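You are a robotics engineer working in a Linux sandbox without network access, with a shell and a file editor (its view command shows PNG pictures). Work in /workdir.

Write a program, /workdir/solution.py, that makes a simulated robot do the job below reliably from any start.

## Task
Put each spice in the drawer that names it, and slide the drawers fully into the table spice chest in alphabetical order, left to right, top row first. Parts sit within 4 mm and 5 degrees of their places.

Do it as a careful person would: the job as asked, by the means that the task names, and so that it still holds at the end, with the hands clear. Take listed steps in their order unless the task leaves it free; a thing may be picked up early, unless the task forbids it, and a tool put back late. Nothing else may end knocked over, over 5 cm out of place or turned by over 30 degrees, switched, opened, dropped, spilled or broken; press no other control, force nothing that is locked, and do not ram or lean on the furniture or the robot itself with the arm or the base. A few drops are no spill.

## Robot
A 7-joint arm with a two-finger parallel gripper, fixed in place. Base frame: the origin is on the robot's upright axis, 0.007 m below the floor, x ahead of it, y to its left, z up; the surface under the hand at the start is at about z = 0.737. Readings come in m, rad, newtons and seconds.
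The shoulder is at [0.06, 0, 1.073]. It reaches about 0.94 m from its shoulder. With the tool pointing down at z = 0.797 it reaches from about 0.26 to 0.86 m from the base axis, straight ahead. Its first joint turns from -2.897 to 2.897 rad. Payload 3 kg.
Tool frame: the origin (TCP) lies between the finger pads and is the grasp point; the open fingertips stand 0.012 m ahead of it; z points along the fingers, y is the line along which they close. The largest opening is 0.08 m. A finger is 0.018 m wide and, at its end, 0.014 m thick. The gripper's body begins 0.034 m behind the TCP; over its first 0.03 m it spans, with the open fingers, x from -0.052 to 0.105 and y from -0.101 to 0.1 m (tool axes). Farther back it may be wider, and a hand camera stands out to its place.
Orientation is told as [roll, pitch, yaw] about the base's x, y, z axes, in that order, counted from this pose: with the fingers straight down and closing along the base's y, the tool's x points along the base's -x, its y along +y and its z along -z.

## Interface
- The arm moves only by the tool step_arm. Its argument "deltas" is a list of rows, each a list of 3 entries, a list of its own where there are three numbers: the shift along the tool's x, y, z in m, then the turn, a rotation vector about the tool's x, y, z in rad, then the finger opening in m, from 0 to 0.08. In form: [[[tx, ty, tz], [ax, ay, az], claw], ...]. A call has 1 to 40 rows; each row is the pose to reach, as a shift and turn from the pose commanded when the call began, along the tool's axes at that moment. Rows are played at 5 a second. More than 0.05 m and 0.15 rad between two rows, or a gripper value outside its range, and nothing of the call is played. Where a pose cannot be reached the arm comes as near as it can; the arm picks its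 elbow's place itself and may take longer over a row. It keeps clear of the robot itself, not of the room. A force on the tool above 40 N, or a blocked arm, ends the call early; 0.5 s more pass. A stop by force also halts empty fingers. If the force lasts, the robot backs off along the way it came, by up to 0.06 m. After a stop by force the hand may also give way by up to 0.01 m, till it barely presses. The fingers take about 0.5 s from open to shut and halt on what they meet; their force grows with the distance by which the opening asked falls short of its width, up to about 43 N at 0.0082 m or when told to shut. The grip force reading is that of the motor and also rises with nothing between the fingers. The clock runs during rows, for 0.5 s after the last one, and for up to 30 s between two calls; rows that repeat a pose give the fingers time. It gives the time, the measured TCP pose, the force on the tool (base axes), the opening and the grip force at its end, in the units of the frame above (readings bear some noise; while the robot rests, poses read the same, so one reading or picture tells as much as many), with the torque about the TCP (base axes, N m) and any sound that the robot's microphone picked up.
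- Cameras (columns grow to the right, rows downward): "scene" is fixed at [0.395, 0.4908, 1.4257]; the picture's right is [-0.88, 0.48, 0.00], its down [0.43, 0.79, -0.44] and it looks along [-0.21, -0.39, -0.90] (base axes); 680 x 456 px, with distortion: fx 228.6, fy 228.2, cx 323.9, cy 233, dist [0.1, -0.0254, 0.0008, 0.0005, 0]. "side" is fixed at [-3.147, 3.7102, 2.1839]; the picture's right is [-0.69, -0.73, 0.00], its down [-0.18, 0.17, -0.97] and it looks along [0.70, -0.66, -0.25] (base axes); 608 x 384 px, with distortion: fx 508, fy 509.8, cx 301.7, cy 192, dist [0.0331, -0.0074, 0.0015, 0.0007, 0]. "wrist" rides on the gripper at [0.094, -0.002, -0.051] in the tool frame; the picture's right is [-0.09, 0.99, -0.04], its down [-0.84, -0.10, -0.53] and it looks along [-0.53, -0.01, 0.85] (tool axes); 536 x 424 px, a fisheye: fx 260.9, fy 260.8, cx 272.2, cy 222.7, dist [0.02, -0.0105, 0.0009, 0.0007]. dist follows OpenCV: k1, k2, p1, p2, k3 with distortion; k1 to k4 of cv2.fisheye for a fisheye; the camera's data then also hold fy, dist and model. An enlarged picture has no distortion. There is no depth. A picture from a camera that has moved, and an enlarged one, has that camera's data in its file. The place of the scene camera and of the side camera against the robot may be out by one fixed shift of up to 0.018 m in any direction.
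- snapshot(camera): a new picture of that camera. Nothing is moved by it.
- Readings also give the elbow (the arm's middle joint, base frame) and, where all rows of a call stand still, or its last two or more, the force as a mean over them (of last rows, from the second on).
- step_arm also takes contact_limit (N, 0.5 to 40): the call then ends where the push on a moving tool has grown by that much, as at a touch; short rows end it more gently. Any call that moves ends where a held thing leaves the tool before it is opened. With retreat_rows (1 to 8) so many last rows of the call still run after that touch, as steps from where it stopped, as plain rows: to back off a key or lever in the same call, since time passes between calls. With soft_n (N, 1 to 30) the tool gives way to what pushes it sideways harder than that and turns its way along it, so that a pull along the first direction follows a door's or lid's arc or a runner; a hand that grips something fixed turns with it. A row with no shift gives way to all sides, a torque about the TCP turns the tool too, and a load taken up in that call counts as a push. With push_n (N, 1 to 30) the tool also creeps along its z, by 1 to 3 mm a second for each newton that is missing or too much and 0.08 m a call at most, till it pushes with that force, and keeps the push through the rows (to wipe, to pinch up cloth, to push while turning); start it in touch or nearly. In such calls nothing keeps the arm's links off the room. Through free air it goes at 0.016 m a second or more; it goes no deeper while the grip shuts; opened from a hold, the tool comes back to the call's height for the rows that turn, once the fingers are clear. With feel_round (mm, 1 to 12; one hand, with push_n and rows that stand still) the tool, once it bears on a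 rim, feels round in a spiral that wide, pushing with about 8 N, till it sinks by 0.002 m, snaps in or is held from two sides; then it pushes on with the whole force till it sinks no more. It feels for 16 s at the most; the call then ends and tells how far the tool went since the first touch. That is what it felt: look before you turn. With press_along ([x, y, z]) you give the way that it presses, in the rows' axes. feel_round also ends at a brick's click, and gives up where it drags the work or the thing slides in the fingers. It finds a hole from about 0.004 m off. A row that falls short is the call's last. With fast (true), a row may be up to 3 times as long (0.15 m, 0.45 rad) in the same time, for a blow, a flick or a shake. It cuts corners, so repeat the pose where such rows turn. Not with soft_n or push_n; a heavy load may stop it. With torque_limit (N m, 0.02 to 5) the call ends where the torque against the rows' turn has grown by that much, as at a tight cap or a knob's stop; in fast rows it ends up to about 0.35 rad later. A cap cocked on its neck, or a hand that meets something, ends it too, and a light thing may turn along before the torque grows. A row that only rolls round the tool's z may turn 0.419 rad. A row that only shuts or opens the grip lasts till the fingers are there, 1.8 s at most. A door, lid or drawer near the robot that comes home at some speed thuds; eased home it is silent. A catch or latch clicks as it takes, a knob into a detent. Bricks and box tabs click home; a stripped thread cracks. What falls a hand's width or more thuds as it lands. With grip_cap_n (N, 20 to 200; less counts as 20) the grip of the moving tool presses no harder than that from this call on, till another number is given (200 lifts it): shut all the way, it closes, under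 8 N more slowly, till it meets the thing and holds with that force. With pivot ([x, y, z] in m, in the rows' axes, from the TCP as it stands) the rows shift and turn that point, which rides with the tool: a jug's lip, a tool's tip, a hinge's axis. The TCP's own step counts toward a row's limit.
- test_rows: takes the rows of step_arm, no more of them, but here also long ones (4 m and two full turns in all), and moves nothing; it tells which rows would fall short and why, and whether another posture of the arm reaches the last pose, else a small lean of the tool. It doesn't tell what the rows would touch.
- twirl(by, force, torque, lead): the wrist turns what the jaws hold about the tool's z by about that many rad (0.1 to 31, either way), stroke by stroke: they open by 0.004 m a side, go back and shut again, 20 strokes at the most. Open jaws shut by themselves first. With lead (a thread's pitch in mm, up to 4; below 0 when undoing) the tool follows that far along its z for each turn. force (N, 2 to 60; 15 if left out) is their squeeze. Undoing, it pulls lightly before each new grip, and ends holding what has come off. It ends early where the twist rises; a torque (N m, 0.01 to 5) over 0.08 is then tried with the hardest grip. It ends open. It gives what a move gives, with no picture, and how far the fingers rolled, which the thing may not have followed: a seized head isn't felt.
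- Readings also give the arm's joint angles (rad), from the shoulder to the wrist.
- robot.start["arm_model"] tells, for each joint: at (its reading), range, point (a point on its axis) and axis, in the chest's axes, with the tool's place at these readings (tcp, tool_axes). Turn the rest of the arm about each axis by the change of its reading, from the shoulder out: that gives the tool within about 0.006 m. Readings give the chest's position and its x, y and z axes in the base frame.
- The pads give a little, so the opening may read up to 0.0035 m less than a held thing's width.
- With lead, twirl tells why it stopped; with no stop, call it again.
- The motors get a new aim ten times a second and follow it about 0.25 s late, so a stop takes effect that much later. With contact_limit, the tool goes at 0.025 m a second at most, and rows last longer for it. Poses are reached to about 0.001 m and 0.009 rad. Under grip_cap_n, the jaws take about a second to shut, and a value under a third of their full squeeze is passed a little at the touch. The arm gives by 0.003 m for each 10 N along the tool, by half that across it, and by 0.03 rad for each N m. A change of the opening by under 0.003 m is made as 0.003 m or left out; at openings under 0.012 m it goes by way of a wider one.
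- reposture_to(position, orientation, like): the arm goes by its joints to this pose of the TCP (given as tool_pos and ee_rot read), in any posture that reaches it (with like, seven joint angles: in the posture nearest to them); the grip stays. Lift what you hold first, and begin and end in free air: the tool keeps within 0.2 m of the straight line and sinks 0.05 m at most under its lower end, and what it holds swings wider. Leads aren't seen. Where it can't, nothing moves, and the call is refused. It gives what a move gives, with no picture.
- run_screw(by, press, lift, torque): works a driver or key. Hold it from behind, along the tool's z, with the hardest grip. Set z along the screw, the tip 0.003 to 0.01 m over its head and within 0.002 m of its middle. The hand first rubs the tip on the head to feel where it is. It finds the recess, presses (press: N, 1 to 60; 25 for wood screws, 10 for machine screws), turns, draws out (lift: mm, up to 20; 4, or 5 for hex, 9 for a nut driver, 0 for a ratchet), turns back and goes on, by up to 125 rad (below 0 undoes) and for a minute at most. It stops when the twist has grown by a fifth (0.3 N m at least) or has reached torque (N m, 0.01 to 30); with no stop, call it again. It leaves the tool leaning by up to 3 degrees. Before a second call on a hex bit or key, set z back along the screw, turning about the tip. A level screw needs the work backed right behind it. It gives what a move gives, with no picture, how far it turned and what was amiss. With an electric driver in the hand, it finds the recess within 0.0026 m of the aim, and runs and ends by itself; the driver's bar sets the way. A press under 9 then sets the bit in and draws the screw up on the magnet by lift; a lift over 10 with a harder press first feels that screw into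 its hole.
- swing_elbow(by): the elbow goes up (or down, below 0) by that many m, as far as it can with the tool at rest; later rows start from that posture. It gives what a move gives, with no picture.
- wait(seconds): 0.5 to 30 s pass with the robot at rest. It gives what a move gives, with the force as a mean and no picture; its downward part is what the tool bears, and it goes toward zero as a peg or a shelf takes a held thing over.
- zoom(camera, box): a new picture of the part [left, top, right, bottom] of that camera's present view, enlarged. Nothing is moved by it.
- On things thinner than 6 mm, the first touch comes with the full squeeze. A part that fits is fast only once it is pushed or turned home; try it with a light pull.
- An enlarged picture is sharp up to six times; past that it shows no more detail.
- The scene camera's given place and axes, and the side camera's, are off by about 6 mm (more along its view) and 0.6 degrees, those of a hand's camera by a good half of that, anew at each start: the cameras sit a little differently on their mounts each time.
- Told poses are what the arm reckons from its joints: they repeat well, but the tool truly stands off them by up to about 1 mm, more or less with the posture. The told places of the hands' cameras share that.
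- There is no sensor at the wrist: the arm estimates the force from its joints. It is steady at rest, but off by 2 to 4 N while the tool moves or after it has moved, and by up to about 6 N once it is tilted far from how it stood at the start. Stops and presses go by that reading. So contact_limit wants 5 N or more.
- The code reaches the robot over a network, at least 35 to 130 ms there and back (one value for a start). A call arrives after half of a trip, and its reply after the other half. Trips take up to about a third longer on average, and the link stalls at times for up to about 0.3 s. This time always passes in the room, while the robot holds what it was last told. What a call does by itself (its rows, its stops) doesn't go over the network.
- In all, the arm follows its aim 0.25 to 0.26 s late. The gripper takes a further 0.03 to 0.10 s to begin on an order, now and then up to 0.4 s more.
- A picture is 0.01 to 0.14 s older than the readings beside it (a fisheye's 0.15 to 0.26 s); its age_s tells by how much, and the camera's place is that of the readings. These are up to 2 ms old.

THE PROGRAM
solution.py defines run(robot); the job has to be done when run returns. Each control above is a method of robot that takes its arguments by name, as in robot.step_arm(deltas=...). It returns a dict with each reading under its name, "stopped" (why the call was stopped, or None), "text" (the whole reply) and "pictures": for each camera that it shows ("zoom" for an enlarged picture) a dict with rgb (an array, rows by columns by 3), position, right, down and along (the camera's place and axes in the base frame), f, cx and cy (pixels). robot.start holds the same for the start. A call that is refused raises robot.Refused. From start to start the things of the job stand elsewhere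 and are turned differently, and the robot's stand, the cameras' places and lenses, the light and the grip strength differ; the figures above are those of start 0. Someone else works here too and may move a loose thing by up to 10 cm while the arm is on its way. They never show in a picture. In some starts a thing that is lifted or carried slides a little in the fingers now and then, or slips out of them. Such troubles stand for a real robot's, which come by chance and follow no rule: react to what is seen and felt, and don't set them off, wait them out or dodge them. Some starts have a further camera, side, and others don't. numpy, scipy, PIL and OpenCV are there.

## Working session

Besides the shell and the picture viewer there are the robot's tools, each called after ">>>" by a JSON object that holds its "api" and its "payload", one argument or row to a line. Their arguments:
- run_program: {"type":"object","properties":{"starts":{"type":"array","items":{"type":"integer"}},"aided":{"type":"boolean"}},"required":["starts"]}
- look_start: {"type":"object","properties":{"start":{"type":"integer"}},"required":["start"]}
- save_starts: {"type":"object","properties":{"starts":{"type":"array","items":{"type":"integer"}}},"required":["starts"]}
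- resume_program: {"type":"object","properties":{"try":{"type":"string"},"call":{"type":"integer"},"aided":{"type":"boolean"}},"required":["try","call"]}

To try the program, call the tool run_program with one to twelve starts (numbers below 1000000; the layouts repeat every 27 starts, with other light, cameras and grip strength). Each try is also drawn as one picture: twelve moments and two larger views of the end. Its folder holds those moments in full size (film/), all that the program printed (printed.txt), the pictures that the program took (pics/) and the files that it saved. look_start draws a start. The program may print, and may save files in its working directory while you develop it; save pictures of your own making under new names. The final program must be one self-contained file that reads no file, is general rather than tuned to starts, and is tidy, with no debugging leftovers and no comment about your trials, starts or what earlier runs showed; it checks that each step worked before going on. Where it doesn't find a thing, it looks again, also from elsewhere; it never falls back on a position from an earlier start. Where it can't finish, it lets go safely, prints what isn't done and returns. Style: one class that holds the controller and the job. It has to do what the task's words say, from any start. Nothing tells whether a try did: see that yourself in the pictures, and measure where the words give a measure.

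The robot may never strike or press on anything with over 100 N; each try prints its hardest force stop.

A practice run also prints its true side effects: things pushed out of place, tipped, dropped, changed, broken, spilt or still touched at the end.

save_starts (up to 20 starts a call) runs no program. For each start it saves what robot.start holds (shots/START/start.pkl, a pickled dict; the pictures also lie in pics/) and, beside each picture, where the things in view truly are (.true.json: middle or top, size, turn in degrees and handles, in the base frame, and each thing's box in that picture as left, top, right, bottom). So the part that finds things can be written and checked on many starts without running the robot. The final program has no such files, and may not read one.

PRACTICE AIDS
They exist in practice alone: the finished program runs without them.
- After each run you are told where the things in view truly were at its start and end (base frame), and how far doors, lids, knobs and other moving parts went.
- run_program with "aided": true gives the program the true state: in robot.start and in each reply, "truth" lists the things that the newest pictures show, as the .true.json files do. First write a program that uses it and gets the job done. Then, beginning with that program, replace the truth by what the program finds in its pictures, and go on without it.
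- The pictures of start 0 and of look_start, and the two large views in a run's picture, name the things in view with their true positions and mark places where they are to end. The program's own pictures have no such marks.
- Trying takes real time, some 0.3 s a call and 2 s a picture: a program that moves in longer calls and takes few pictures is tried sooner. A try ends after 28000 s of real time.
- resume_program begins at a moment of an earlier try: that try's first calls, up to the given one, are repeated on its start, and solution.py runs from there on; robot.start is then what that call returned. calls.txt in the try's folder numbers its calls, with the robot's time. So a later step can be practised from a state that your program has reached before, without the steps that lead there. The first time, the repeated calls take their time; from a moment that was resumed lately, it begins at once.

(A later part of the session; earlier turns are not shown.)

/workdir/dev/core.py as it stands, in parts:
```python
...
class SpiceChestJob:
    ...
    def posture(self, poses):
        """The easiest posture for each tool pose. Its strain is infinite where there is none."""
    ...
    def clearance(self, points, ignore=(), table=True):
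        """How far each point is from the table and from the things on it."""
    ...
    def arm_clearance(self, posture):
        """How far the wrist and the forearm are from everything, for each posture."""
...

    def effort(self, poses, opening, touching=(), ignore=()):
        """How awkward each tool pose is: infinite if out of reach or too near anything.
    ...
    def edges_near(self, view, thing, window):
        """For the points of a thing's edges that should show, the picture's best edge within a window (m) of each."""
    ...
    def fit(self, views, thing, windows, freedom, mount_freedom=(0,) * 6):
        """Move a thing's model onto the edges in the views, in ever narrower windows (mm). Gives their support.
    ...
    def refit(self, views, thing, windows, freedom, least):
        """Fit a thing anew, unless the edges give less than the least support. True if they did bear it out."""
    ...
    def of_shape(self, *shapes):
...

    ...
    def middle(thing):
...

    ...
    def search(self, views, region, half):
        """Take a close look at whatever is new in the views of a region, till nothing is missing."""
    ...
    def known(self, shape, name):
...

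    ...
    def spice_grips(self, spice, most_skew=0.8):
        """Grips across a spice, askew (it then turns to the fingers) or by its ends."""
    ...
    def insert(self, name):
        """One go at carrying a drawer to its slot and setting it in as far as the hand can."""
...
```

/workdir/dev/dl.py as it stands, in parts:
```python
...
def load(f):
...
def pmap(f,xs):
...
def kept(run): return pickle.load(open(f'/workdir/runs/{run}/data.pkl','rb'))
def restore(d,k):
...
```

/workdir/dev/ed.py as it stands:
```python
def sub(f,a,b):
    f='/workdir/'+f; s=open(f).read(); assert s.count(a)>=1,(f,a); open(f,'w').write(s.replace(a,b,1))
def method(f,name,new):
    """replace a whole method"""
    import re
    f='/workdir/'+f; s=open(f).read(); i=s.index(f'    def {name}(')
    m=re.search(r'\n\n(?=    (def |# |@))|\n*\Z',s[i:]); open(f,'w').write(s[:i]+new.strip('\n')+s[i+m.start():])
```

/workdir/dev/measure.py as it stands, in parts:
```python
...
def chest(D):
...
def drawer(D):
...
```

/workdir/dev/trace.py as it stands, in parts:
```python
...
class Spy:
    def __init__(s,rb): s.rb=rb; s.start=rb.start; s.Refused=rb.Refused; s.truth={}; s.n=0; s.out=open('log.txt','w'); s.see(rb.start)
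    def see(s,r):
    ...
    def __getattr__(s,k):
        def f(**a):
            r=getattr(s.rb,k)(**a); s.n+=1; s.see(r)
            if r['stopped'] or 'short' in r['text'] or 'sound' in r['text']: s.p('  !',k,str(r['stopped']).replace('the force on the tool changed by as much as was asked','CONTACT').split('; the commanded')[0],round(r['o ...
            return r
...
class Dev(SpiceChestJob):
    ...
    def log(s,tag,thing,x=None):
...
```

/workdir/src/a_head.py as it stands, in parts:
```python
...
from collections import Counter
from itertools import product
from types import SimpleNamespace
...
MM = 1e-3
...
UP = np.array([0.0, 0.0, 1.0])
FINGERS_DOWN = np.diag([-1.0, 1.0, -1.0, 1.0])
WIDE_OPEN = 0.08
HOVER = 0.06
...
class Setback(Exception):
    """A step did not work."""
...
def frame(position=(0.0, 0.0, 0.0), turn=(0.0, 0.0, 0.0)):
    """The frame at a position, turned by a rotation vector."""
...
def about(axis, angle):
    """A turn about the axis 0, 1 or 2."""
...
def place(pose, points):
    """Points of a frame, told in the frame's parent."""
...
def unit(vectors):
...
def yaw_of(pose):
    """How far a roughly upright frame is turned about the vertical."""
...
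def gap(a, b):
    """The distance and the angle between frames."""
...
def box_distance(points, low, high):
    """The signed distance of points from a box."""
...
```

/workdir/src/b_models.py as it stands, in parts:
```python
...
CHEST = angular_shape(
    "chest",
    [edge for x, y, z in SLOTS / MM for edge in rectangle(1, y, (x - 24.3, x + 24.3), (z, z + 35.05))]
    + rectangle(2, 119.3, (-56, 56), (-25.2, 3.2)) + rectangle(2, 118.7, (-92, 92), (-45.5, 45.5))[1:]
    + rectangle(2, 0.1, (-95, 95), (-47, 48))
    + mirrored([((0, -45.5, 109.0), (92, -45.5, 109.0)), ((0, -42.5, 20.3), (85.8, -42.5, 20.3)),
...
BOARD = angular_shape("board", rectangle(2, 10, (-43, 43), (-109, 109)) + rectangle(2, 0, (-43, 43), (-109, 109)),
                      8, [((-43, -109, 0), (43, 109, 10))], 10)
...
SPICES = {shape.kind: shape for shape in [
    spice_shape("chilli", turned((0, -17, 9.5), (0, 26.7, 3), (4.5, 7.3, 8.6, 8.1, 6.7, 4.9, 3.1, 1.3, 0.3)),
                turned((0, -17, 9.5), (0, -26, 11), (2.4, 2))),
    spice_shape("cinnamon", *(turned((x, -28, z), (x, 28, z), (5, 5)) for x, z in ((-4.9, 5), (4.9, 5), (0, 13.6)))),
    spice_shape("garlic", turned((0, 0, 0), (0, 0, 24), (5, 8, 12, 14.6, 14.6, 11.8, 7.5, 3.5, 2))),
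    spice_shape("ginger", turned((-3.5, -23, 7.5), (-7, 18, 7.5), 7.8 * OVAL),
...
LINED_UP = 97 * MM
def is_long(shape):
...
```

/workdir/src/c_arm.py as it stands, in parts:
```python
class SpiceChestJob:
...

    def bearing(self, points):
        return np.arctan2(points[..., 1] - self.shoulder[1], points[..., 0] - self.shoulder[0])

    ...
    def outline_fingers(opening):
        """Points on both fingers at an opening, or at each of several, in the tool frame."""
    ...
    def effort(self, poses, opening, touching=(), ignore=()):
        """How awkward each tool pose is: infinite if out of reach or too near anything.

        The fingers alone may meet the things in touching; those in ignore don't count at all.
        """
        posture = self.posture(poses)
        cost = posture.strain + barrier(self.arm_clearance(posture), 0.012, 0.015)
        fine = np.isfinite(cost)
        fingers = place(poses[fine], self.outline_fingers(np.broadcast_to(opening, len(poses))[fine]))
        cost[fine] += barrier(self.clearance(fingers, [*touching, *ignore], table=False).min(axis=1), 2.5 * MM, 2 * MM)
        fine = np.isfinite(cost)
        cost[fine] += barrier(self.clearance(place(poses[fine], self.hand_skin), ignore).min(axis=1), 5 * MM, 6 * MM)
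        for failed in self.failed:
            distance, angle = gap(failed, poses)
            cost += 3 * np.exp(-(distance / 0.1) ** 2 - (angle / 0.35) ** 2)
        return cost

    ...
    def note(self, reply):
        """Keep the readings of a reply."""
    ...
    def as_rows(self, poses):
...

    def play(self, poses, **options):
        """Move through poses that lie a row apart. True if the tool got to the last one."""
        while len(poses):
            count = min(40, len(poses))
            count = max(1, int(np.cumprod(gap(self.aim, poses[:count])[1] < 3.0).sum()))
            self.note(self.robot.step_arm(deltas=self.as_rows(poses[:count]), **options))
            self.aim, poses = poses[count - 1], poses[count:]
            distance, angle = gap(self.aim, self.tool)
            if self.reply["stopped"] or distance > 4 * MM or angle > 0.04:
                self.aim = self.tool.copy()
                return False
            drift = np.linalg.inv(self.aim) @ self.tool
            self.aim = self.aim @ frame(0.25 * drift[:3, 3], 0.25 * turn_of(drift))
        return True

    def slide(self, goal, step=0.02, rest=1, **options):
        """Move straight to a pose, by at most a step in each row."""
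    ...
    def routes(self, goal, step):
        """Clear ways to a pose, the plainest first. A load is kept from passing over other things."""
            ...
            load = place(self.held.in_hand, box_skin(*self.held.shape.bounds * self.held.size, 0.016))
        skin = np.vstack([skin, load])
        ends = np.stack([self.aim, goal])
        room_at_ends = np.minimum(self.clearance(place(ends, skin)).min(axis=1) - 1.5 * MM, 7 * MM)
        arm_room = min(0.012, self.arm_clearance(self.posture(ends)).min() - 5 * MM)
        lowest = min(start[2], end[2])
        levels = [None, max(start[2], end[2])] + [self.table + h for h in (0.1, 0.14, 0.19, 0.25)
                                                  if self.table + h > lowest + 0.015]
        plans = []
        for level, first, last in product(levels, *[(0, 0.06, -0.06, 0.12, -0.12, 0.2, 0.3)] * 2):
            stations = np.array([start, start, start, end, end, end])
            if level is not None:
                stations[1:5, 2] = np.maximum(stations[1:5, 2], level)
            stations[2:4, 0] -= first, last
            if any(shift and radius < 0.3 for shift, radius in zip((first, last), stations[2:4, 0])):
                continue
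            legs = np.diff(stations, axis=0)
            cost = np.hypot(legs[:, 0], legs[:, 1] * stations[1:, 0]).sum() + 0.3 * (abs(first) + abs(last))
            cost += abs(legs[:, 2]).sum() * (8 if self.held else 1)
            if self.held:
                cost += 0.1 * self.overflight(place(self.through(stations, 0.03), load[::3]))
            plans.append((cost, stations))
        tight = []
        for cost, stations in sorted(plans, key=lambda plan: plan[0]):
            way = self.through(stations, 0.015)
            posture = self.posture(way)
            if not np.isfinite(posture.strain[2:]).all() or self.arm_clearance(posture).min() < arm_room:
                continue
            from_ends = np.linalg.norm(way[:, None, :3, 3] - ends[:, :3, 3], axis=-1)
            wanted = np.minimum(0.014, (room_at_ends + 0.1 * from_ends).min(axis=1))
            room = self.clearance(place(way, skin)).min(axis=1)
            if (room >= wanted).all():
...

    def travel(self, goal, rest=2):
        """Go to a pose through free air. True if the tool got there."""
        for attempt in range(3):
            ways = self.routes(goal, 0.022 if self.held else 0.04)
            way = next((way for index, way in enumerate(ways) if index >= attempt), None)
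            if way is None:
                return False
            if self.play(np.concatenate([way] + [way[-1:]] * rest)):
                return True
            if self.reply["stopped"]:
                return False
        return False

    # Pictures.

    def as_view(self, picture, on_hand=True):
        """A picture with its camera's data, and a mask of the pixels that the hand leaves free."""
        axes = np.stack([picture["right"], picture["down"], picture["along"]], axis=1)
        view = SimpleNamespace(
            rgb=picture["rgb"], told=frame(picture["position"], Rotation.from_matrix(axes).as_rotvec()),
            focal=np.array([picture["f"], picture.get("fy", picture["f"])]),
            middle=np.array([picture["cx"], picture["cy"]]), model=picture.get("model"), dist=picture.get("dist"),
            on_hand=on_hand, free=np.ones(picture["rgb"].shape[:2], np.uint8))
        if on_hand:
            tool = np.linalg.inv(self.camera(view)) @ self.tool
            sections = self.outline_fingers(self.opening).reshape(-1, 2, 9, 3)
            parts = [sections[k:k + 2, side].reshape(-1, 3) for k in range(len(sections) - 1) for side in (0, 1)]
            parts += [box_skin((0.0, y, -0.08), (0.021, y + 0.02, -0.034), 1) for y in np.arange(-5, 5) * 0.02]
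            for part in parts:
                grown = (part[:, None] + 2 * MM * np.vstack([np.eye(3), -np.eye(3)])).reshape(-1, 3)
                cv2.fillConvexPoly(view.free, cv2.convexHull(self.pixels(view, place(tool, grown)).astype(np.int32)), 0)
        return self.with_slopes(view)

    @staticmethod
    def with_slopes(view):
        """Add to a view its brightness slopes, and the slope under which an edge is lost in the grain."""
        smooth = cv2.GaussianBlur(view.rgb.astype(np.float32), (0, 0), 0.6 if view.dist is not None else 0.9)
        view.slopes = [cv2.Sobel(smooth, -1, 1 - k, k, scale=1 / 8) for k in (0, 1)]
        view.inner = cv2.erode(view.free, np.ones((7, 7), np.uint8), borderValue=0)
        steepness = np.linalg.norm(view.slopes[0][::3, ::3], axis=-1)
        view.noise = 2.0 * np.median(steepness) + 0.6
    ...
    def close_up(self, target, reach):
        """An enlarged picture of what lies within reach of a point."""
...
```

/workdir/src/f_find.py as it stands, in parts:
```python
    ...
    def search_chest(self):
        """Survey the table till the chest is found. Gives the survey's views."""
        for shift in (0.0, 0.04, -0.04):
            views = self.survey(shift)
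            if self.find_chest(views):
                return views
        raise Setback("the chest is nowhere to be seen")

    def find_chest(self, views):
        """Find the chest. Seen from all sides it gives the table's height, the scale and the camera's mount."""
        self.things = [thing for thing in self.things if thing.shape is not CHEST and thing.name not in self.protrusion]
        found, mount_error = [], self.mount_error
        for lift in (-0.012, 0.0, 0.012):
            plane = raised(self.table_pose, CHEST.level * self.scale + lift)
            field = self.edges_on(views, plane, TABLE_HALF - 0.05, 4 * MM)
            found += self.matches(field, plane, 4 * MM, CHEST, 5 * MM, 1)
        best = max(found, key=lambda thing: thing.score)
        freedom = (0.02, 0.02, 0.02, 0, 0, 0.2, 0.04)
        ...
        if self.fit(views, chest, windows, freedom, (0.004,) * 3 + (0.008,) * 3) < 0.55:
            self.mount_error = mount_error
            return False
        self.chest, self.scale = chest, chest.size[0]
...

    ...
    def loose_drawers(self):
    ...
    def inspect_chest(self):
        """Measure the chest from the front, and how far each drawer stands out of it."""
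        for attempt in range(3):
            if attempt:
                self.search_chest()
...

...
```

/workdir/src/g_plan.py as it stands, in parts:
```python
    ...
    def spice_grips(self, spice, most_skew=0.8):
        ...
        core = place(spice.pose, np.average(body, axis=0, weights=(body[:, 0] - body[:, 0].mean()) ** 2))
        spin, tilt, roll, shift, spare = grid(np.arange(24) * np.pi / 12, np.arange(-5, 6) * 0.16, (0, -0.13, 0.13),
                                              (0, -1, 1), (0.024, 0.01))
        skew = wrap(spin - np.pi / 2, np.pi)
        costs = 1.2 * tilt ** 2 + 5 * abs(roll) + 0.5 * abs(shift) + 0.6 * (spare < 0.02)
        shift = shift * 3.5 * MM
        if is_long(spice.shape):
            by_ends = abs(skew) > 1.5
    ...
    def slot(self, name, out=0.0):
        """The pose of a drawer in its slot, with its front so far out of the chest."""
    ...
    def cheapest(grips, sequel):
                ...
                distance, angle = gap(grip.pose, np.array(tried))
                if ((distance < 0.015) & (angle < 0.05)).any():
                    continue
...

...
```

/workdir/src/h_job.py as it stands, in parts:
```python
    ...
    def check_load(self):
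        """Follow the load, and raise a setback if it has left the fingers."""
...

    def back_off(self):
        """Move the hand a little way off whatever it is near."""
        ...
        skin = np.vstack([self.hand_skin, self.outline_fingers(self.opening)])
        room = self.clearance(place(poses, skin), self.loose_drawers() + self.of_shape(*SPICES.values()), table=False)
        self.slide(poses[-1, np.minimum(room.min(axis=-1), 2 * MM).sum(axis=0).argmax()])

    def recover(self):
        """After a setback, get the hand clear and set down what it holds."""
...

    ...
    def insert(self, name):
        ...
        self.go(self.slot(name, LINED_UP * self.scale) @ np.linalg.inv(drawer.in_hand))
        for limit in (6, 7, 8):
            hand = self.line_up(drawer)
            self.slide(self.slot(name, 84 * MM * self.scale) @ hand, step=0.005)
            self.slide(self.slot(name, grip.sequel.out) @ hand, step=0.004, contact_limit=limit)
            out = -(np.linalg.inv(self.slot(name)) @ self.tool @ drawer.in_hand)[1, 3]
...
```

```bash
cd /workdir && cat > dev/t_hand.py <<'E'
from dl import *
np.set_printoptions(precision=1)
def one(run):
    d=kept(run); K=d['kept']; out=[]
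    for i,k in enumerate(K):
        if k['tag']=='grip' and k['kind']=='drawer' and i+1<len(K) and K[i+1]['tag']=='refit' and K[i+1]['kind']=='drawer' and K[i+1]['views']:
            hand=np.linalg.inv(k['tool'])@k['pose']; k2=K[i+1]
            j,t,V=restore(d,k2); nom=j.tool@hand; tr=k2['truth'][f"{k['name']} spice drawer"]
            if tr['n']!=k2['n']: continue
            row=[place(np.linalg.inv(nom),V[0].told[:3,3])[2]*1000*np.sign(place(np.linalg.inv(nom),V[0].told[:3,3])[1])]
            for fr,w in (((1e-6,),(1,)),((MM,4*MM,4*MM,.1,.01,.01),(6,4,3,2,1.5,1,.7)),((MM,3*MM,3*MM),(6,4,3,2,1.5,1,.7))):
                t.pose=nom; s=j.fit(V,t,w,fr)
                row+= [s*10,*((j.middle(t)-tr['centre'])@t.pose[:3,:3]*1000),np.degrees(np.arcsin(t.pose[2,1]))]
            out.append(row+[tr['tilt']])
    return out
R=pmap(one,sys.argv[1:]); A=np.array(sum(R,[]))
for s in (-1,1):
    B=A[A[:,0]*s>0]; print(len(B)); print(np.percentile(B,[0,50,100],axis=0))
for r,x in zip(sys.argv[1:],R):
    for row in x:
        if np.abs(row[2:5]).max()>2 or row[-1]>1 or abs(row[10])>1.5: print(r,np.array(row))
E
python dev/t_hand.py $(ls runs | grep -E "^01[34]")
```

```text
14
[[-91.    6.5  -0.7  -1.4  -0.8  -0.3   7.8  -0.8  -0.   -2.5  -4.4   7.7  -0.8  -1.1  -1.1  -0.3   0. ]
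 [-53.9   7.9  -0.2  -0.2   0.2  -0.    8.4  -0.    0.6  -0.3   0.2   8.3  -0.    0.4  -0.2  -0.    0. ]
 [-42.8   8.8   0.7   2.1   0.8   0.3   9.2   0.7   2.    1.    0.5   9.2   0.7   1.8   0.9   0.3   0. ]]
38
[[ 65.3   5.   -1.2  -1.5  -0.7  -0.3   7.1  -0.9  -1.2  -1.3  -0.5   6.8  -1.   -1.2  -1.3  -0.3   0. ]
 [101.6   7.   -0.3   0.    0.1   0.    8.1  -0.2   0.2  -0.6   0.3   8.1  -0.2   0.2  -0.6   0.    0. ]
 [110.1   8.2   1.3   1.6   1.3   0.6   9.2   0.9   1.2   0.2   0.9   9.1   0.9   1.2   0.2   0.6   1. ]]
014_start0 [-42.8   8.3   0.1  -1.1   0.4   0.3   9.   -0.2   0.1  -2.5  -4.4   8.2  -0.2  -1.1   0.2   0.3   0. ]
014_start1 [-54.9   8.3  -0.2   2.1   0.8  -0.3   7.8   0.1   2.    0.8  -0.2   8.    0.    1.8   0.8  -0.3   0. ]
```

```bash
cd /workdir && grep -h "'stopped'" runs/006*/printed.txt | head -2 | cut -c1-260; python - <<'E'
import sys; sys.path.insert(0,'dev')
from dl import *
T=pickle.load(open('dev/truths.pkl','rb'))
for n in sorted(T,key=int):
    t=T[n]; c=t['table spice chest']; P=frame(c['centre'])@about(2,np.radians(c['yaw'])); s=max(c['size'])/.19
    for k,v in t.items():
        if k!='table spice chest' and 'board' not in k:
            p=place(np.linalg.inv(P),v['centre']); dd=box_distance(p[:2],-np.array([.095,.0475])*s,np.array([.095,.0475])*s)
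            if dd<.045: print(n,k,(p[:2]*1000).round(),round(dd*1000),'r',round(np.hypot(v['centre'][0]-.06,v['centre'][1]),3),'relyaw',round(v['yaw']-c['yaw']), 'radial dir in chest',round(np.degrees(np.arctan2(v['centre'][1],v['centre'][0]-.06))-c['yaw']))
E
```

```text
0.86 {'stopped': None, 'text': 'every row is in reach', 'every row is in reach': '', 'pictures': {}}
0.88 {'stopped': None, 'text': 'every row is in reach', 'every row is in reach': '', 'pictures': {}}
4 large nutmeg [-75.  91.] 43 r 0.739 relyaw 220 radial dir in chest 93
4 small garlic bulb [43. 89.] 41 r 0.74 relyaw 217 radial dir in chest 84
9 small garlic bulb [ -5. -96.] 45 r 0.553 relyaw 13 radial dir in chest 71
10 large nutmeg [-142.  -43.] 45 r 0.655 relyaw 242 radial dir in chest 77
12 turmeric finger [ 63. -89.] 40 r 0.568 relyaw 258 radial dir in chest 139
19 large nutmeg [-22. -93.] 44 r 0.586 relyaw 114 radial dir in chest 75
31 large nutmeg [-75.  91.] 43 r 0.739 relyaw 220 radial dir in chest 93
31 small garlic bulb [43. 89.] 41 r 0.74 relyaw 217 radial dir in chest 84
```

```bash
cd /workdir && cat > dev/t4.py <<'E'
from dl import *
d=kept('014_start4'); k=[k for k in d['kept'] if k['n']==96][0]
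j,_,V=restore(d,k); g=j.known(SPICES['garlic'],'garlic')
print(place(np.linalg.inv(j.chest.pose),j.middle(g)),j.scale, place(np.linalg.inv(j.table_pose),j.middle(g)))
G=j.spice_grips(g); print(len(G))
c=j.middle(g); c[2]=j.table+.014
for tilt in (0,.16,.24,.32,.4,.48):
    P=(frame(c)@about(2,yaw_of(j.chest.pose)-np.pi/2+np.array([-.2,0,.2]))@about(1,-tilt)@FINGERS_DOWN)
    po=j.posture(P); print(tilt,po.strain,po.bend,j.arm_clearance(po),j.clearance(place(P,j.hand_skin)).min(1),j.effort(P,.04,[g]))
E
python dev/t4.py; grep -E "fill nutmeg" runs/014_start4/log.txt
```

```text
[0.0433 0.0902 0.0121] 1.0055373205385523 [ 0.153  -0.0319  0.0121]
0
0 [0.0279 0.0633 0.1923] [0.8073 0.807  0.8101] [0.04 0.04 0.04] [-0.0083 -0.0061 -0.0083] [inf inf inf]
0.16 [0.1179 0.1539 0.2619] [1.1149 1.115  1.1049] [0.04 0.04 0.04] [-0.0007  0.0015 -0.0007] [inf inf inf]
0.24 [0.5302 0.5679 0.6047] [1.3115 1.312  1.2894] [0.04 0.04 0.04] [0.0035 0.0058 0.0035] [   inf 2.1053    inf]
0.32 [inf inf inf] [1.7694 1.7496 1.7266] [0.04 0.04 0.04] [0.0079 0.0104 0.0079] [inf inf inf]
0.4 [inf inf inf] [1.8699 1.8411 1.8106] [0.04 0.04 0.04] [0.0126 0.0146 0.0126] [inf inf inf]
0.48 [inf inf inf] [1.9664 1.9297 1.8924] [0.04 0.04 0.04] [0.0056 0.0056 0.0056] [inf inf inf]
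159 fill nutmeg  cost4.0+0.8 lean0.32 q7 -3.6 r0.74 w19 out0 err[0.9 0.  0.1] yaw-0.5 tilt0.0/0 age0 
```

```bash
cd /workdir && cat > dev/t4.py <<'E'
from dl import *
np.set_printoptions(precision=2)
def one(run):
    d=kept(run); K=d['kept']; out=[]
    for i,k in enumerate(K[:-1]):
        if k['tag']=='refit' and k['kind']=='chest' and K[i-1]['tag']=='refit' and K[i-2]['tag']=='grip':
            j,t,V=restore(d,k); e=j.edges_near(V[0],t,.003); r=[len(e.trust),e.support.mean()] if e else [0,0]
            t.pose=t.pose@frame((.02,.03,0),(0,0,.2)); e=j.edges_near(V[0],t,.003); r+=[len(e.trust),e.support.mean()] if e else [0,0]
            out.append(r)
    return out
A=np.array(sum(pmap(one,sys.argv[1:]),[])); print(A[np.argsort(A[:,0])].T)
d=kept('014_start4'); k=[k for k in d['kept'] if k['n']==96][0]
j,_,V=restore(d,k)
for n in ('garlic','turmeric'):
    g=j.known(SPICES[n],n); t=time.time(); j.spice_grips(g); print(time.time()-t)
E
python dev/t4.py $(ls runs | grep -E "^01[34]")
```

```text
[[  0.    10.    31.    31.    32.    32.    32.    33.    33.    51.    61.    62.    74.    74.    84.    85.    88.    93.   100.   106.   134.   154.  ]
 [  0.     0.97   0.91   0.9    0.92   0.92   0.91   0.88   0.91   0.84   0.92   0.9    0.81   0.95   0.84   0.86   0.94   0.87   0.81   0.93   0.9    0.87]
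 [  8.    10.    15.    16.    15.    14.    16.    16.    16.    55.    46.    56.    56.    54.    75.    76.    60.    83.    78.   105.   111.   153.  ]
 [  0.04   0.01   0.18   0.21   0.11   0.14   0.18   0.16   0.15   0.15   0.49   0.24   0.33   0.45   0.27   0.24   0.33   0.35   0.37   0.36   0.59   0.5 ]]
0.5641078948974609
0.6952371597290039
```

```bash
cd /workdir && python - <<'E'
import sys; sys.path.insert(0,'dev')
from ed import *
sub('src/a_head.py','import product','import islice, product')
sub('src/c_arm.py','''    def bearing(''','''    def forward(self, joints):
        """The tool's pose for joint angles, single or stacked."""
        model = self.robot.start["arm_model"]
        poses = frame(self.robot.start["chest position"])
        turns = np.moveaxis(joints - model["at"], -1, 0)
        for point, axis, turn in zip(np.array(model["point"]), unit(np.array(model["axis"])), turns):
            poses = poses @ frame(point, np.multiply.outer(turn, axis)) @ frame(-point)
        return poses @ frame(model["tcp"], Rotation.from_matrix(np.transpose(model["tool_axes"])).as_rotvec())

    def bearing(''')
sub('src/c_arm.py','''    def play(''','''    def in_reach(self, way):
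        """Whether the arm, from its present posture, can follow a way."""
        rows = self.as_rows(way[::-1][::len(way) // 40 + 1][::-1])
        for before, row in zip(rows, rows[1:]):
            if np.linalg.norm(np.subtract(row[1], before[1])) > np.pi:
                row[1] = (row[1] - 2 * np.pi * unit(np.array(row[1]))).tolist()
        return "would fall short" not in self.robot.test_rows(deltas=rows)["text"]

    def play(''')
sub('src/c_arm.py','''        plans = []
''','''        plans = {}
''')
sub('src/c_arm.py','''            plans.append((cost, stations))
''','''            plans[stations.round(2).tobytes()] = cost, stations
''')
sub('src/c_arm.py','sorted(plans, key','sorted(plans.values(), key')
method('src/c_arm.py','travel','''
    def travel(self, goal, rest=2):
        """Go to a pose through free air, if need be by way of an easier posture. True if the tool got there."""
        _, _, upper_twist, _, lower_twist, _, _ = np.abs(self.reply["joint angles"])
        if (upper_twist > 1.1 or lower_twist > 1.6) and gap(self.aim, goal)[0] > 0.05:
            self.unwind()
        for attempt in range(2):
            way = None
            for way in islice(self.routes(goal, 0.022 if self.held else 0.04), 12 if self.held or attempt else 2):
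                if self.in_reach(way):
                    if self.play(np.concatenate([way] + [way[-1:]] * rest)):
                        return True
                    break
            if way is None or self.reply["stopped"] or attempt:
                break
            self.unwind()
        return False

    def unwind(self):
        """With an empty hand, go by the joints to an easy posture high over the table."""
        skin = np.vstack([self.hand_skin, self.outline_fingers(self.opening)])
        for _ in range(0 if self.held else 4):
            now = np.array(self.reply["joint angles"])
            easy = np.r_[self.bearing(self.tool[:3, 3]), EASY_POSTURE, np.clip(now[4] + now[6], *0.7 * self.limits[6])]
            leads = np.array(list(product((0.5, 0, 1), repeat=4)))[:, (0, 1, 0, 2, 3, 3, 3)]
            vias = now + leads * (easy - now)
            ways = np.concatenate([np.linspace(now, vias, 13, axis=1), np.linspace(vias, easy, 13, axis=1)[:, 1:]], 1)
            poses = self.forward(ways)
            gone = np.cumsum(np.linalg.norm(np.diff(poses[..., :3, 3], axis=1), axis=-1), axis=1)
            for index in np.argsort(gone[:, -1]):
                room = self.clearance(place(poses[index, 1:], skin)).min(axis=1)
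                if (room > np.minimum(0.02 + 0.2 * gone[index], 0.06)).all():
                    for pose, joints in zip(poses[index, 6::6], ways[index, 6::6]):
                        turn = Rotation.from_matrix((pose @ FINGERS_DOWN)[:3, :3]).as_euler("xyz")
                        self.note(self.robot.reposture_to(
                            position=pose[:3, 3].tolist(), orientation=turn.tolist(), like=joints.tolist()))
                        self.aim = self.tool.copy()
                    return
            self.back_off()

    def back_off(self):
        """Move the hand a little way up, or else off the chest."""
        front = -self.chest.pose[:3, 1] if self.chest else UP
        ways = unit(np.array([UP, -self.aim[:3, 2], UP + front, front]))
        poses = frame(np.multiply.outer(np.linspace(0.01, 0.05, 5), ways)) @ self.aim
        skin = np.vstack([self.hand_skin, self.outline_fingers(self.opening)])
        room = self.clearance(place(poses, skin), self.loose_drawers() + self.of_shape(*SPICES.values()), table=False)
        self.slide(poses[-1, np.minimum(room.min(axis=-1), 2 * MM).sum(axis=0).argmax()])
''')
s=open('src/h_job.py').read(); i=s.index('    def back_off'); k=s.index('    def recover'); open('src/h_job.py','w').write(s[:i]+s[k:])
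sub('src/c_arm.py','''                    if self.play(np.concatenate([way] + [way[-1:]] * rest)):
                        return True
                    break
            if way is None or self.reply["stopped"] or attempt:
''','''                    arrived = self.play(np.concatenate([way] + [way[-1:]] * rest))
                    if arrived or self.reply["stopped"]:
                        return arrived
                    break
            if way is None or attempt:
''')
sub('src/c_arm.py','self.loose_drawers() + self.of_shape(*SPICES.values())','self.loose_drawers() + self.of_shape(BOARD, *SPICES.values())')
sub('src/a_head.py','WIDE_OPEN =','EASY_POSTURE = (-0.2, 0.0, 2.3, 0.0, 1.04)\nWIDE_OPEN =')
sub('src/c_arm.py','.min(axis=1), 5 * MM, 6 * MM)','.min(axis=1), 4 * MM, 7 * MM)')
sub('src/g_plan.py','''np.arange(-5, 6) * 0.16, (0, -0.13, 0.13),
                                              (0, -1, 1), (0.024, 0.01))''','''np.arange(-10, 11) * 0.08, (0, -0.13, 0.13),
                                              (0, -7 * MM, 7 * MM) + (-3.5 * MM, 3.5 * MM) * (not is_long(spice.shape)),
                                              (0.024, 0.01))''')
sub('src/g_plan.py','''0.5 * abs(shift) + 0.6 * (spare < 0.02)
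        shift = shift * 3.5 * MM
''','''25 * (shift / length) ** 2 + 0.6 * (spare < 0.02)
''')
sub('src/g_plan.py','(angle < 0.05)','(angle < 0.09)')
sub('src/f_find.py','''        self.things = [thing for thing in self.things if thing.shape is not CHEST and thing.name not in self.protrusion]
''','''        self.things = [thing for thing in self.things if thing.shape is not CHEST]
''')
sub('src/f_find.py','''            if self.find_chest(views):
                return views
''','''            if views and self.find_chest(views):
                return views
''')
sub('src/f_find.py','''            self.mount_error = mount_error
''','''            self.mount_error, self.things[0] = mount_error, self.chest or chest
''')
method('src/h_job.py','line_up','''
    def line_up(self, drawer, may_have_tipped):
        """In front of the slot, measure how the drawer sits in the fingers. Gives the tool's pose in its frame."""
        self.check_load()
        view = self.close_up(self.middle(drawer), 0.06)
        if not any(self.refit([view], drawer, (6, 4, 3, 2, 1.5, 1, 0.7), (MM, 3 * MM, 3 * MM, pitch), 0.62)
                   for pitch in (0.0, 0.1)[may_have_tipped:]):
            raise Setback("the drawer sits askew in the fingers")
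        drawer.in_hand = np.linalg.inv(self.tool) @ drawer.pose
        if place(np.linalg.inv(drawer.pose), view.told[:3, 3])[1] < 0:
            edges = self.edges_near(view, self.chest, 3 * MM)
            if edges and edges.support.mean() < 0.5:
                raise Setback("the chest is not where it was")
            self.refit([view], self.chest, (3, 2, 1.5, 1, 0.7), (2 * MM, 2 * MM, 0.5 * MM, 0, 0, 0.01), 0.6)
        hand = np.linalg.inv(drawer.in_hand)
        self.slide(self.slot(drawer.name, LINED_UP * self.scale) @ hand, step=0.005)
        return hand
''')
sub('src/h_job.py','''        for limit in (6, 7, 8):
            hand = self.line_up(drawer)''','''        for attempt in range(3):
            hand = self.line_up(drawer, may_have_tipped=attempt > 1)''')
sub('src/h_job.py','contact_limit=limit','contact_limit=6 + attempt')
sub('dev/trace.py',"            if r['stopped'] or","""            if k=='test_rows':
                if 'short' in r['text']: s.p('  ?',r['text'][18:130],np.round(s.q,1))
                return r
            if k=='reposture_to' and s.last!=k: s.p('  unwind',np.round(s.q,1))
            if k=='reposture_to' and np.abs(np.subtract(r['joint angles'],a['like'])).max()>.15: s.p('  unlike',np.round(a['like'],2),r['joint angles'])
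            s.q=r.get('joint angles',s.q); s.last=k
            if r['stopped'] or""")
sub('dev/trace.py',"s.truth={}; s.n=0;","s.truth={}; s.n=0; s.q=rb.start['joint angles']; s.last=None;")
E
bash dev/build.sh dev/trace.py && python - <<'E'
import sys; sys.path.insert(0,'dev')
from dl import *
d=kept('014_start4'); k=[k for k in d['kept'] if k['n']==96][0]
j,_,V=restore(d,k); g=j.known(SPICES['garlic'],'garlic'); t=time.time(); G=j.spice_grips(g); print(len(G),G[0].cost,time.time()-t)
print(max(gap(j.forward(np.array(k['joints'])),k['tool'])[0] for k in d['kept']))
print(j.forward(np.r_[0,EASY_POSTURE,0]))
E
```

```text
29 3.0136849986892105 1.9930007457733154
0.001587333460228941
[[-1.      0.      0.0018  0.5397]
 [ 0.      1.     -0.     -0.0001]
 [-0.0018 -0.     -1.      1.0696]
 [ 0.      0.      0.      1.    ]]
```

>>> {"api": "run_program", "payload": {
  "starts": [4,7,9,10,11,12],
  "aided": true
}}

```text
start 4: the program ran to its end; ended at 889 s after 546 calls; force stops 0; side effects: none; picture: runs/015_start4/film.png
truly, at the start (base frame, m): chilli spice drawer middle [0.569, 0.369, 0.739], turned 73.0 degrees; dried chilli middle [0.846, 0.218, 0.739], turned -90.0 degrees; cinnamon spice drawer middle [0.516, 0.0, 0.739], turned 153.0 degrees; cinnamon bundle middle [0.683, -0.403, 0.732], turned 83.0 degrees; garlic spice drawer middle [0.524, -0.118, 0.739], turned 71.0 degrees; ginger spice drawer middle [0.388, -0.39, 0.739], turned 169.0 degrees; ginger root middle [0.679, 0.381, 0.73], turned 145.0 degrees; nutmeg spice drawer middle [0.644, -0.196, 0.739], turned -137.0 degrees; large nutmeg middle [0.796, 0.07, 0.732], turned 132.0 degrees; turmeric spice drawer middle [0.589, 0.193, 0.739], turned 103.0 degrees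; turmeric finger middle [0.721, -0.193, 0.739], turned -118.0 degrees
truly, at the end (base frame, m): chilli spice drawer middle [0.696, 0.047, 0.814], turned -88.0 degrees; cinnamon spice drawer middle [0.698, -0.009, 0.814], turned -88.0 degrees; garlic spice drawer middle [0.699, -0.064, 0.814], turned -88.0 degrees; ginger spice drawer middle [0.696, 0.047, 0.771], turned -88.0 degrees; nutmeg spice drawer middle [0.698, -0.008, 0.771], turned -88.0 degrees; turmeric spice drawer middle [0.699, -0.064, 0.771], turned -88.0 degrees; table spice chest middle [0.708, -0.008, 0.783], turned -88.0 degrees
turmeric: it slipped out of the fingers
cpu 95

start 7: the program ran to its end; ended at 840 s after 483 calls; force stops 0; side effects: none; picture: runs/015_start7/film.png
truly, at the start (base frame, m): chilli spice drawer middle [0.579, -0.078, 0.749], turned -18.0 degrees; dried chilli middle [0.725, 0.528, 0.747], turned -107.0 degrees; cinnamon spice drawer middle [0.368, 0.075, 0.749], turned -6.0 degrees; cinnamon bundle middle [0.577, 0.154, 0.741], turned 21.0 degrees; garlic spice drawer middle [0.568, 0.42, 0.749], turned -153.0 degrees; small garlic bulb middle [0.784, -0.048, 0.744], turned 131.0 degrees; ginger spice drawer middle [0.493, 0.081, 0.749], turned 107.0 degrees; ginger root middle [0.526, 0.636, 0.739], turned -150.0 degrees; nutmeg spice drawer middle [0.48, 0.546, 0.749], turned 106.0 degrees; large nutmeg middle [0.755, 0.359, 0.741], turned 156.0 degrees; turmeric spice drawer middle [0.484, 0.363, 0.749], turned 156.0 degrees; turmeric finger middle [0.48, -0.096, 0.739], turned 13.0 degrees; table spice chest middle [0.679, 0.274, 0.792], turned -50.0 degrees
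truly, at the end (base frame, m): chilli spice drawer middle [0.636, 0.31, 0.823], turned -50.0 degrees; cinnamon spice drawer middle [0.672, 0.267, 0.823], turned -50.0 degrees; garlic spice drawer middle [0.708, 0.225, 0.823], turned -50.0 degrees; ginger spice drawer middle [0.636, 0.31, 0.781], turned -50.0 degrees; nutmeg spice drawer middle [0.671, 0.268, 0.781], turned -50.0 degrees; turmeric spice drawer middle [0.708, 0.224, 0.781], turned -50.0 degrees; table spice chest middle [0.68, 0.274, 0.792], turned -50.0 degrees
cpu 118

start 9: the program ran to its end; ended at 888 s after 536 calls; force stops 0; side effects: none; picture: runs/015_start9/film.png
truly, at the start (base frame, m): chilli spice drawer middle [0.555, -0.047, 0.754], turned 87.0 degrees; dried chilli middle [0.775, 0.337, 0.754], turned -124.0 degrees; cinnamon spice drawer middle [0.565, -0.251, 0.754], turned 78.0 degrees; cinnamon bundle middle [0.74, -0.236, 0.756], turned -49.0 degrees; garlic spice drawer middle [0.38, 0.204, 0.754], turned -5.0 degrees; small garlic bulb middle [0.613, 0.022, 0.749], turned -56.0 degrees; ginger spice drawer middle [0.517, 0.048, 0.754], turned 49.0 degrees; ginger root middle [0.677, 0.454, 0.744], turned -111.0 degrees; nutmeg spice drawer middle [0.535, -0.14, 0.754], turned 83.0 degrees; large nutmeg middle [0.514, 0.503, 0.746], turned 82.0 degrees; turmeric spice drawer middle [0.568, 0.337, 0.754], turned -132.0 degrees; turmeric finger middle [0.774, -0.094, 0.743], turned -19.0 degrees; beech spice board middle [0.695, -0.206, 0.741], turned -73.0 degrees
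truly, at the end (base frame, m): chilli spice drawer middle [0.673, 0.104, 0.833], turned -69.0 degrees; cinnamon spice drawer middle [0.694, 0.048, 0.833], turned -69.0 degrees; garlic spice drawer middle [0.715, -0.008, 0.833], turned -69.0 degrees; ginger spice drawer middle [0.673, 0.103, 0.788], turned -69.0 degrees; nutmeg spice drawer middle [0.694, 0.048, 0.788], turned -69.0 degrees; turmeric spice drawer middle [0.714, -0.007, 0.788], turned -69.0 degrees; table spice chest middle [0.704, 0.052, 0.8], turned -69.0 degrees
turmeric: the arm did not get there
cpu 123

start 10: the program ran to its end; ended at 986 s after 595 calls; force stops 0; side effects: none; picture: runs/015_start10/film.png
truly, at the start (base frame, m): chilli spice drawer middle [0.539, 0.131, 0.74], turned -164.0 degrees; dried chilli middle [0.759, 0.342, 0.74], turned 70.0 degrees; cinnamon spice drawer middle [0.487, 0.41, 0.74], turned -143.0 degrees; cinnamon bundle middle [0.643, -0.401, 0.732], turned 103.0 degrees; garlic spice drawer middle [0.596, 0.261, 0.74], turned -131.0 degrees; small garlic bulb middle [0.924, -0.15, 0.746], turned 39.0 degrees; ginger spice drawer middle [0.745, -0.208, 0.74], turned -102.0 degrees; ginger root middle [0.877, 0.291, 0.73], turned 55.0 degrees; nutmeg spice drawer middle [0.654, -0.022, 0.74], turned -25.0 degrees; large nutmeg middle [0.694, 0.165, 0.732], turned 180.0 degrees; turmeric spice drawer middle [0.507, -0.01, 0.74], turned 99.0 degrees; turmeric finger middle [0.665, -0.13, 0.73], turned 76.0 degrees
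truly, at the end (base frame, m): chilli spice drawer middle [0.766, 0.104, 0.815], turned -60.0 degrees; cinnamon spice drawer middle [0.794, 0.056, 0.815], turned -60.0 degrees; garlic spice drawer middle [0.823, 0.007, 0.815], turned -60.0 degrees; ginger spice drawer middle [0.766, 0.104, 0.772], turned -60.0 degrees; nutmeg spice drawer middle [0.794, 0.056, 0.772], turned -60.0 degrees; turmeric spice drawer middle [0.823, 0.006, 0.772], turned -60.0 degrees; table spice chest middle [0.804, 0.061, 0.784], turned -60.0 degrees
ginger: the fingers did not get down
nutmeg: the drawer does not go into its slot
turmeric: the drawer does not go into its slot
cpu 98

start 11: the program ran to its end; ended at 822 s after 504 calls; force stops 0; side effects: none; picture: runs/015_start11/film.png
truly, at the start (base frame, m): chilli spice drawer middle [0.367, 0.285, 0.744], turned -81.0 degrees; dried chilli middle [0.618, 0.516, 0.744], turned -6.0 degrees; cinnamon spice drawer middle [0.491, -0.21, 0.744], turned -155.0 degrees; cinnamon bundle middle [0.832, 0.141, 0.735], turned -78.0 degrees; garlic spice drawer middle [0.62, 0.084, 0.744], turned -34.0 degrees; small garlic bulb middle [0.571, 0.216, 0.74], turned 149.0 degrees; ginger spice drawer middle [0.574, -0.06, 0.744], turned 51.0 degrees; ginger root middle [0.768, 0.422, 0.735], turned -28.0 degrees; nutmeg spice drawer middle [0.429, 0.671, 0.744], turned -121.0 degrees; large nutmeg middle [0.61, 0.666, 0.737], turned -148.0 degrees; turmeric spice drawer middle [0.422, 0.56, 0.744], turned -108.0 degrees; turmeric finger middle [0.68, -0.15, 0.735], turned -121.0 degrees
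truly, at the end (base frame, m): chilli spice drawer middle [0.658, 0.323, 0.82], turned -70.0 degrees; cinnamon spice drawer middle [0.678, 0.269, 0.82], turned -70.0 degrees; garlic spice drawer middle [0.698, 0.217, 0.82], turned -70.0 degrees; ginger spice drawer middle [0.658, 0.323, 0.777], turned -70.0 degrees; nutmeg spice drawer middle [0.678, 0.269, 0.777], turned -70.0 degrees; turmeric spice drawer middle [0.698, 0.217, 0.777], turned -70.0 degrees; table spice chest middle [0.688, 0.273, 0.789], turned -70.0 degrees; oak spice board middle [0.637, 0.511, 0.732], turned -78.0 degrees
cpu 99

start 12: the program ran to its end; ended at 729 s after 451 calls; force stops 0; side effects: none; picture: runs/015_start12/film.png
truly, at the start (base frame, m): chilli spice drawer middle [0.525, 0.072, 0.745], turned 160.0 degrees; dried chilli middle [0.809, 0.299, 0.744], turned -79.0 degrees; cinnamon spice drawer middle [0.574, -0.372, 0.745], turned -92.0 degrees; cinnamon bundle middle [0.746, -0.39, 0.737], turned -21.0 degrees; garlic spice drawer middle [0.687, 0.299, 0.745], turned -70.0 degrees; small garlic bulb middle [0.829, -0.123, 0.742], turned -173.0 degrees; ginger spice drawer middle [0.505, -0.054, 0.745], turned -88.0 degrees; ginger root middle [0.602, 0.125, 0.735], turned -57.0 degrees; nutmeg spice drawer middle [0.473, -0.227, 0.745], turned -106.0 degrees; large nutmeg middle [0.833, 0.397, 0.737], turned -153.0 degrees; turmeric spice drawer middle [0.457, 0.402, 0.745], turned -50.0 degrees; turmeric finger middle [0.625, 0.057, 0.735], turned 125.0 degrees
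truly, at the end (base frame, m): chilli spice drawer middle [0.764, 0.089, 0.821], turned -133.0 degrees; cinnamon spice drawer middle [0.725, 0.049, 0.821], turned -133.0 degrees; garlic spice drawer middle [0.686, 0.007, 0.821], turned -133.0 degrees; ginger spice drawer middle [0.764, 0.09, 0.777], turned -133.0 degrees; nutmeg spice drawer middle [0.726, 0.049, 0.777], turned -133.0 degrees; turmeric spice drawer middle [0.686, 0.007, 0.777], turned -133.0 degrees; table spice chest middle [0.733, 0.041, 0.789], turned -133.0 degrees
cpu 80
```

```bash
cd /workdir && cat > dev/rep.py <<'E'
import sys,glob,re
for f in sorted(glob.glob(f'/workdir/runs/{sys.argv[1]}*/log.txt'),key=lambda f:int(re.search(r'start(\d+)',f)[1])):
    L=open(f).read().split('\n'); c=lambda w:sum(w in l for l in L)
    print('==',f.split('/')[-2],'unwind',c('unwind'),'test-short',c('  ?'),'aside',c('aside'),'pinch',c('pinch'))
    show=set()
    for i,l in enumerate(L):
        if 'SETB' in l: show|=set(range(i-int(sys.argv[2]) if len(sys.argv)>2 else i-2,i+1))
        elif '  !' in l and not ('CONTACT' in l and ' home ' in L[i+1] and float(L[i+1].split()[4])>-.003): show.add(i)
        elif 'unlike' in l or 'pinch' in l and float(l.split()[4])>.001: show.add(i)
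    for i in sorted(show)[:24]: print(re.sub(r' +',' ',L[i])[:190])
E
python dev/rep.py 015 4
```

```text
== 015_start4 unwind 6 test-short 0 aside 1 pinch 0
462 shelve turmeric D cost1.0+1.1 lean0.50 q7 0.1 r0.59 w47 out40 err[0.7 0.6 0.1] yaw0.2 tilt0.0/0 age0 
465 hover turmeric D 0.7601 err[0.6 0.1 0.1] yaw0.2 tilt0.0/0 age0 
468 grip turmeric D [0.0469, 0.0468] err[0.6 0.1 0.1] yaw0.2 tilt0.0/0 age0 
471 ! step_arm stopped in row 5: the held thing left the tool 0.0 [] [-0.7 2.6 -1.3] [ 0.39 0.66 -0.07 1.88 0.1 1.1 0.03]
471 SETBACK it slipped out of the fingers
== 015_start7 unwind 8 test-short 0 aside 0 pinch 0
== 015_start9 unwind 8 test-short 0 aside 1 pinch 0
465 slots None {'chi': (0.1), 'cin': (0.0), 'gar': (0.1), 'gin': (-0.1), 'nut': (0.3)} err[ 0.7 0.2 -1.3] yaw-0.6 tilt0.0/0 age0 
469 shelve turmeric D cost1.3+1.3 lean0.50 q7 -1.1 r0.60 w50 out43 err[ 0.7 -0.6 -0.5] yaw-0.6 tilt0.0/0 age0 
472 hover turmeric D 0.6874 err[ 0.8 -0.1 -0.5] yaw-0.6 tilt0.0/0 age0 
475 grip turmeric D [0.0502, 0.0498] err[ 0.1 0.6 -0.5] yaw-0.6 tilt0.0/0 age0 
476 SETBACK the arm did not get there
== 015_start10 unwind 4 test-short 0 aside 1 pinch 0
155 inside None [0.7251, 0.0, 0.0177] err[-1.5 -1. -0.3] yaw-5.6 tilt0.0/0 age0 
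159 fill ginger cost7.2+2.1 lean0.72 q7 1.9 r0.86 w49 out0 err[1.4 1.2 0.3] yaw-1.4 tilt0.0/0 age0 
162 hover ginger 0.728 err[1.4 1.2 1.1] yaw-1.1 tilt4.5/0 age0 
164 ! step_arm stopped in row 10: the arm was blocked 0.073 [] [-3.7 -0.5 0.8] [0.22 1.45 0.23 0.73 0.57 0.46 1.92]
164 SETBACK the fingers did not get down
432 ! step_arm None 0.0478 ['out of reach, approached as far as the arm can: row 10 (row 10: joint 5, 6 at its end (1 is at the shoulder); short by 0.005 m and 0.017 rad)'] [-3. 0.4 0.5] [-0
434 refit nutmeg D 0.8545 err[ 0. 0.8 -0.2] yaw-0.1 tilt0.3/0 age0 
437 ! step_arm None 0.0478 ['out of reach, approached as far as the arm can: row 10 (row 10: joint 5, 6 at its end (1 is at the shoulder); short by 0.005 m and 0.017 rad)'] [-1.8 -0.3 0.7] [
439 refit nutmeg D 0.8597 err[-0. 0.8 0.1] yaw0.3 tilt0.1/0 age0 
442 ! step_arm None 0.0478 ['out of reach, approached as far as the arm can: row 10 (row 10: joint 5, 6 at its end (1 is at the shoulder); short by 0.006 m and 0.017 rad)'] [-1.2 -0.9 0.5] [
443 SETBACK the drawer does not go into its slot
515 ! step_arm stopped in row 3: CONTACT 0.0478 [] [-1.4 0. 0.5] [-0.19 0.74 0.2 1.87 1.31 0.16 -1.82]
520 ! step_arm stopped in row 5: CONTACT 0.0478 [] [-1.8 -0.7 0.3] [-0.19 0.75 0.2 1.87 1.3 0.16 -1.81]
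522 refit turmeric D 0.7605 err[-0. 1.3 -5.9] yaw0.3 tilt1.8/10 age0 
522 refit None 0.473 err[-0.5 0. -0.8] yaw-1.2 tilt0.0/0 age0 
525 ! step_arm stopped in row 5: CONTACT 0.0478 [] [-3.2 -1.1 -1.3] [-0.23 0.76 0.25 1.85 1.36 0.14 -1.89]
526 SETBACK the drawer does not go into its slot
== 015_start11 unwind 8 test-short 0 aside 0 pinch 0
== 015_start12 unwind 0 test-short 0 aside 0 pinch 0
```

```bash
cd /workdir && L(){ awk -v a=$2 -v b=$3 '$1>=a && $1<=b' runs/$1/log.txt | tr -s ' ' | cut -c1-${4:-150}; echo; }; L 015_start4 471 500 | grep -v "refit [a-z]* D" ; L 015_start9 476 500| grep -v "refit [a-z]* D"; L 015_start10 164 185;  L 015_start10 418 432 330; L 015_start10 500 526; grep -E "^ *(163|164) " runs/015_start10/calls.txt | cut -c1-250
```

```text
471 ! step_arm stopped in row 5: the held thing left the tool 0.0 [] [-0.7 2.6 -1.3] [ 0.39 0.66 -0.07 1.88 0.1 1.1 0.03]
471 SETBACK it slipped out of the fingers
478 refit None 0.6474 err[-0.2 -0.4 -1. ] yaw-0.4 tilt0.0/0 age0 
478 slots None {'chi': (0.1), 'cin': (0.1), 'gar': (-0.1), 'gin': (0.0), 'nut': (0.2)} err[-0.2 -0.4 -1. ] yaw-0.4 tilt0.0/0 age0 
496 inside None [0.6899, 0.0, 0.001] err[-0.1 -0.8 -0.6] yaw179.6 tilt0.0/0 age0 

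476 SETBACK the arm did not get there
483 unwind [-0. 0.5 0.5 2.2 -2. 0.1 -1.5]
493 refit None 0.8182 err[ 0.8 0.1 -1.3] yaw-0.6 tilt0.0/0 age0 
493 slots None {'chi': (0.0), 'cin': (0.1), 'gar': (0.2), 'gin': (0.1), 'nut': (0.3)} err[ 0.8 0.1 -1.3] yaw-0.6 tilt0.0/0 age0 
497 shelve turmeric D cost0.9+1.9 lean0.40 q7 -0.0 r0.55 w50 out54 err[ 1. -0.7 0. ] yaw0.2 tilt0.1/0 age0 
500 hover turmeric D 0.6717 err[ 1. -1.8 0. ] yaw0.2 tilt0.1/0 age0 

164 ! step_arm stopped in row 10: the arm was blocked 0.073 [] [-3.7 -0.5 0.8] [0.22 1.45 0.23 0.73 0.57 0.46 1.92]
164 SETBACK the fingers did not get down
169 fill ginger cost10.8+2.1 lean0.64 q7 2.0 r0.86 w49 out0 err[1.4 1.2 0.3] yaw-1.4 tilt0.0/0 age0 
172 hover ginger 0.7725 err[1.5 1.2 0.5] yaw-1.2 tilt1.6/0 age0 
175 grip ginger [0.0477, 0.0489] err[2.1 0.4 0.5] yaw-1.2 tilt1.6/0 age0 
180 refit ginger D 0.9212 err[-1.1 -0.3 -0.2] yaw-0.1 tilt0.0/0 age0 
182 release ginger None err[1.6 0.2 0.1] yaw-1.1 tilt1.7/0 age0 

419 shelve nutmeg D cost0.9+1.7 lean0.40 q7 -3.1 r0.50 w48 out41 err[-0.3 0.1 0.1] yaw-0.3 tilt0.0/0 age0 
422 hover nutmeg D 0.7602 err[-0.3 0.5 0.1] yaw-0.3 tilt0.0/0 age0 
425 grip nutmeg D [0.0478, 0.0477] err[-0.3 0.5 0.1] yaw-0.3 tilt0.0/0 age0 
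429 refit nutmeg D 0.8486 err[-0.6 0.5 -1. ] yaw-0.1 tilt0.1/0 age0 
432 ! step_arm None 0.0478 ['out of reach, approached as far as the arm can: row 10 (row 10: joint 5, 6 at its end (1 is at the shoulder); short by 0.005 m and 0.017 rad)'] [-3. 0.4 0.5] [-0.11 1.03 0.07 1.21 -2.85 -0.57 -0.78]

502 shelve turmeric D cost1.0+2.1 lean0.40 q7 -3.2 r0.47 w48 out51 err[ 0.2 -0.2 -0.2] yaw0.2 tilt0.0/0 age0 
505 hover turmeric D 0.7602 err[ 0.2 -0.9 -0.2] yaw0.2 tilt0.0/0 age0 
508 grip turmeric D [0.0478, 0.0477] err[ 0.2 -0.9 -0.2] yaw0.2 tilt0.0/0 age0 
512 refit turmeric D 0.5856 err[ 0.6 3.4 -2.6] yaw0.3 tilt0.3/0 age0 
512 refit turmeric D 0.6691 err[ 0.7 -1.4 -5.7] yaw0.3 tilt9.9/0 age0 
512 refit None 0.2639 err[-0.1 1.8 -1.2] yaw0.2 tilt0.0/0 age0 
515 ! step_arm stopped in row 3: CONTACT 0.0478 [] [-1.4 0. 0.5] [-0.19 0.74 0.2 1.87 1.31 0.16 -1.82]
517 refit turmeric D 0.7566 err[ 0.1 0.5 -5.4] yaw-0.1 tilt0.1/10 age0 
517 refit None 0.5626 err[-0.1 0.5 -0.8] yaw-0.5 tilt0.0/0 age0 
520 ! step_arm stopped in row 5: CONTACT 0.0478 [] [-1.8 -0.7 0.3] [-0.19 0.75 0.2 1.87 1.3 0.16 -1.81]
522 refit turmeric D 0.7605 err[-0. 1.3 -5.9] yaw0.3 tilt1.8/10 age0 
522 refit None 0.473 err[-0.5 0. -0.8] yaw-1.2 tilt0.0/0 age0 
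525 ! step_arm stopped in row 5: CONTACT 0.0478 [] [-3.2 -1.1 -1.3] [-0.23 0.76 0.25 1.85 1.36 0.14 -1.89]
526 SETBACK the drawer does not go into its slot

163 258.4 s step_arm
164 261.1 s step_arm
```

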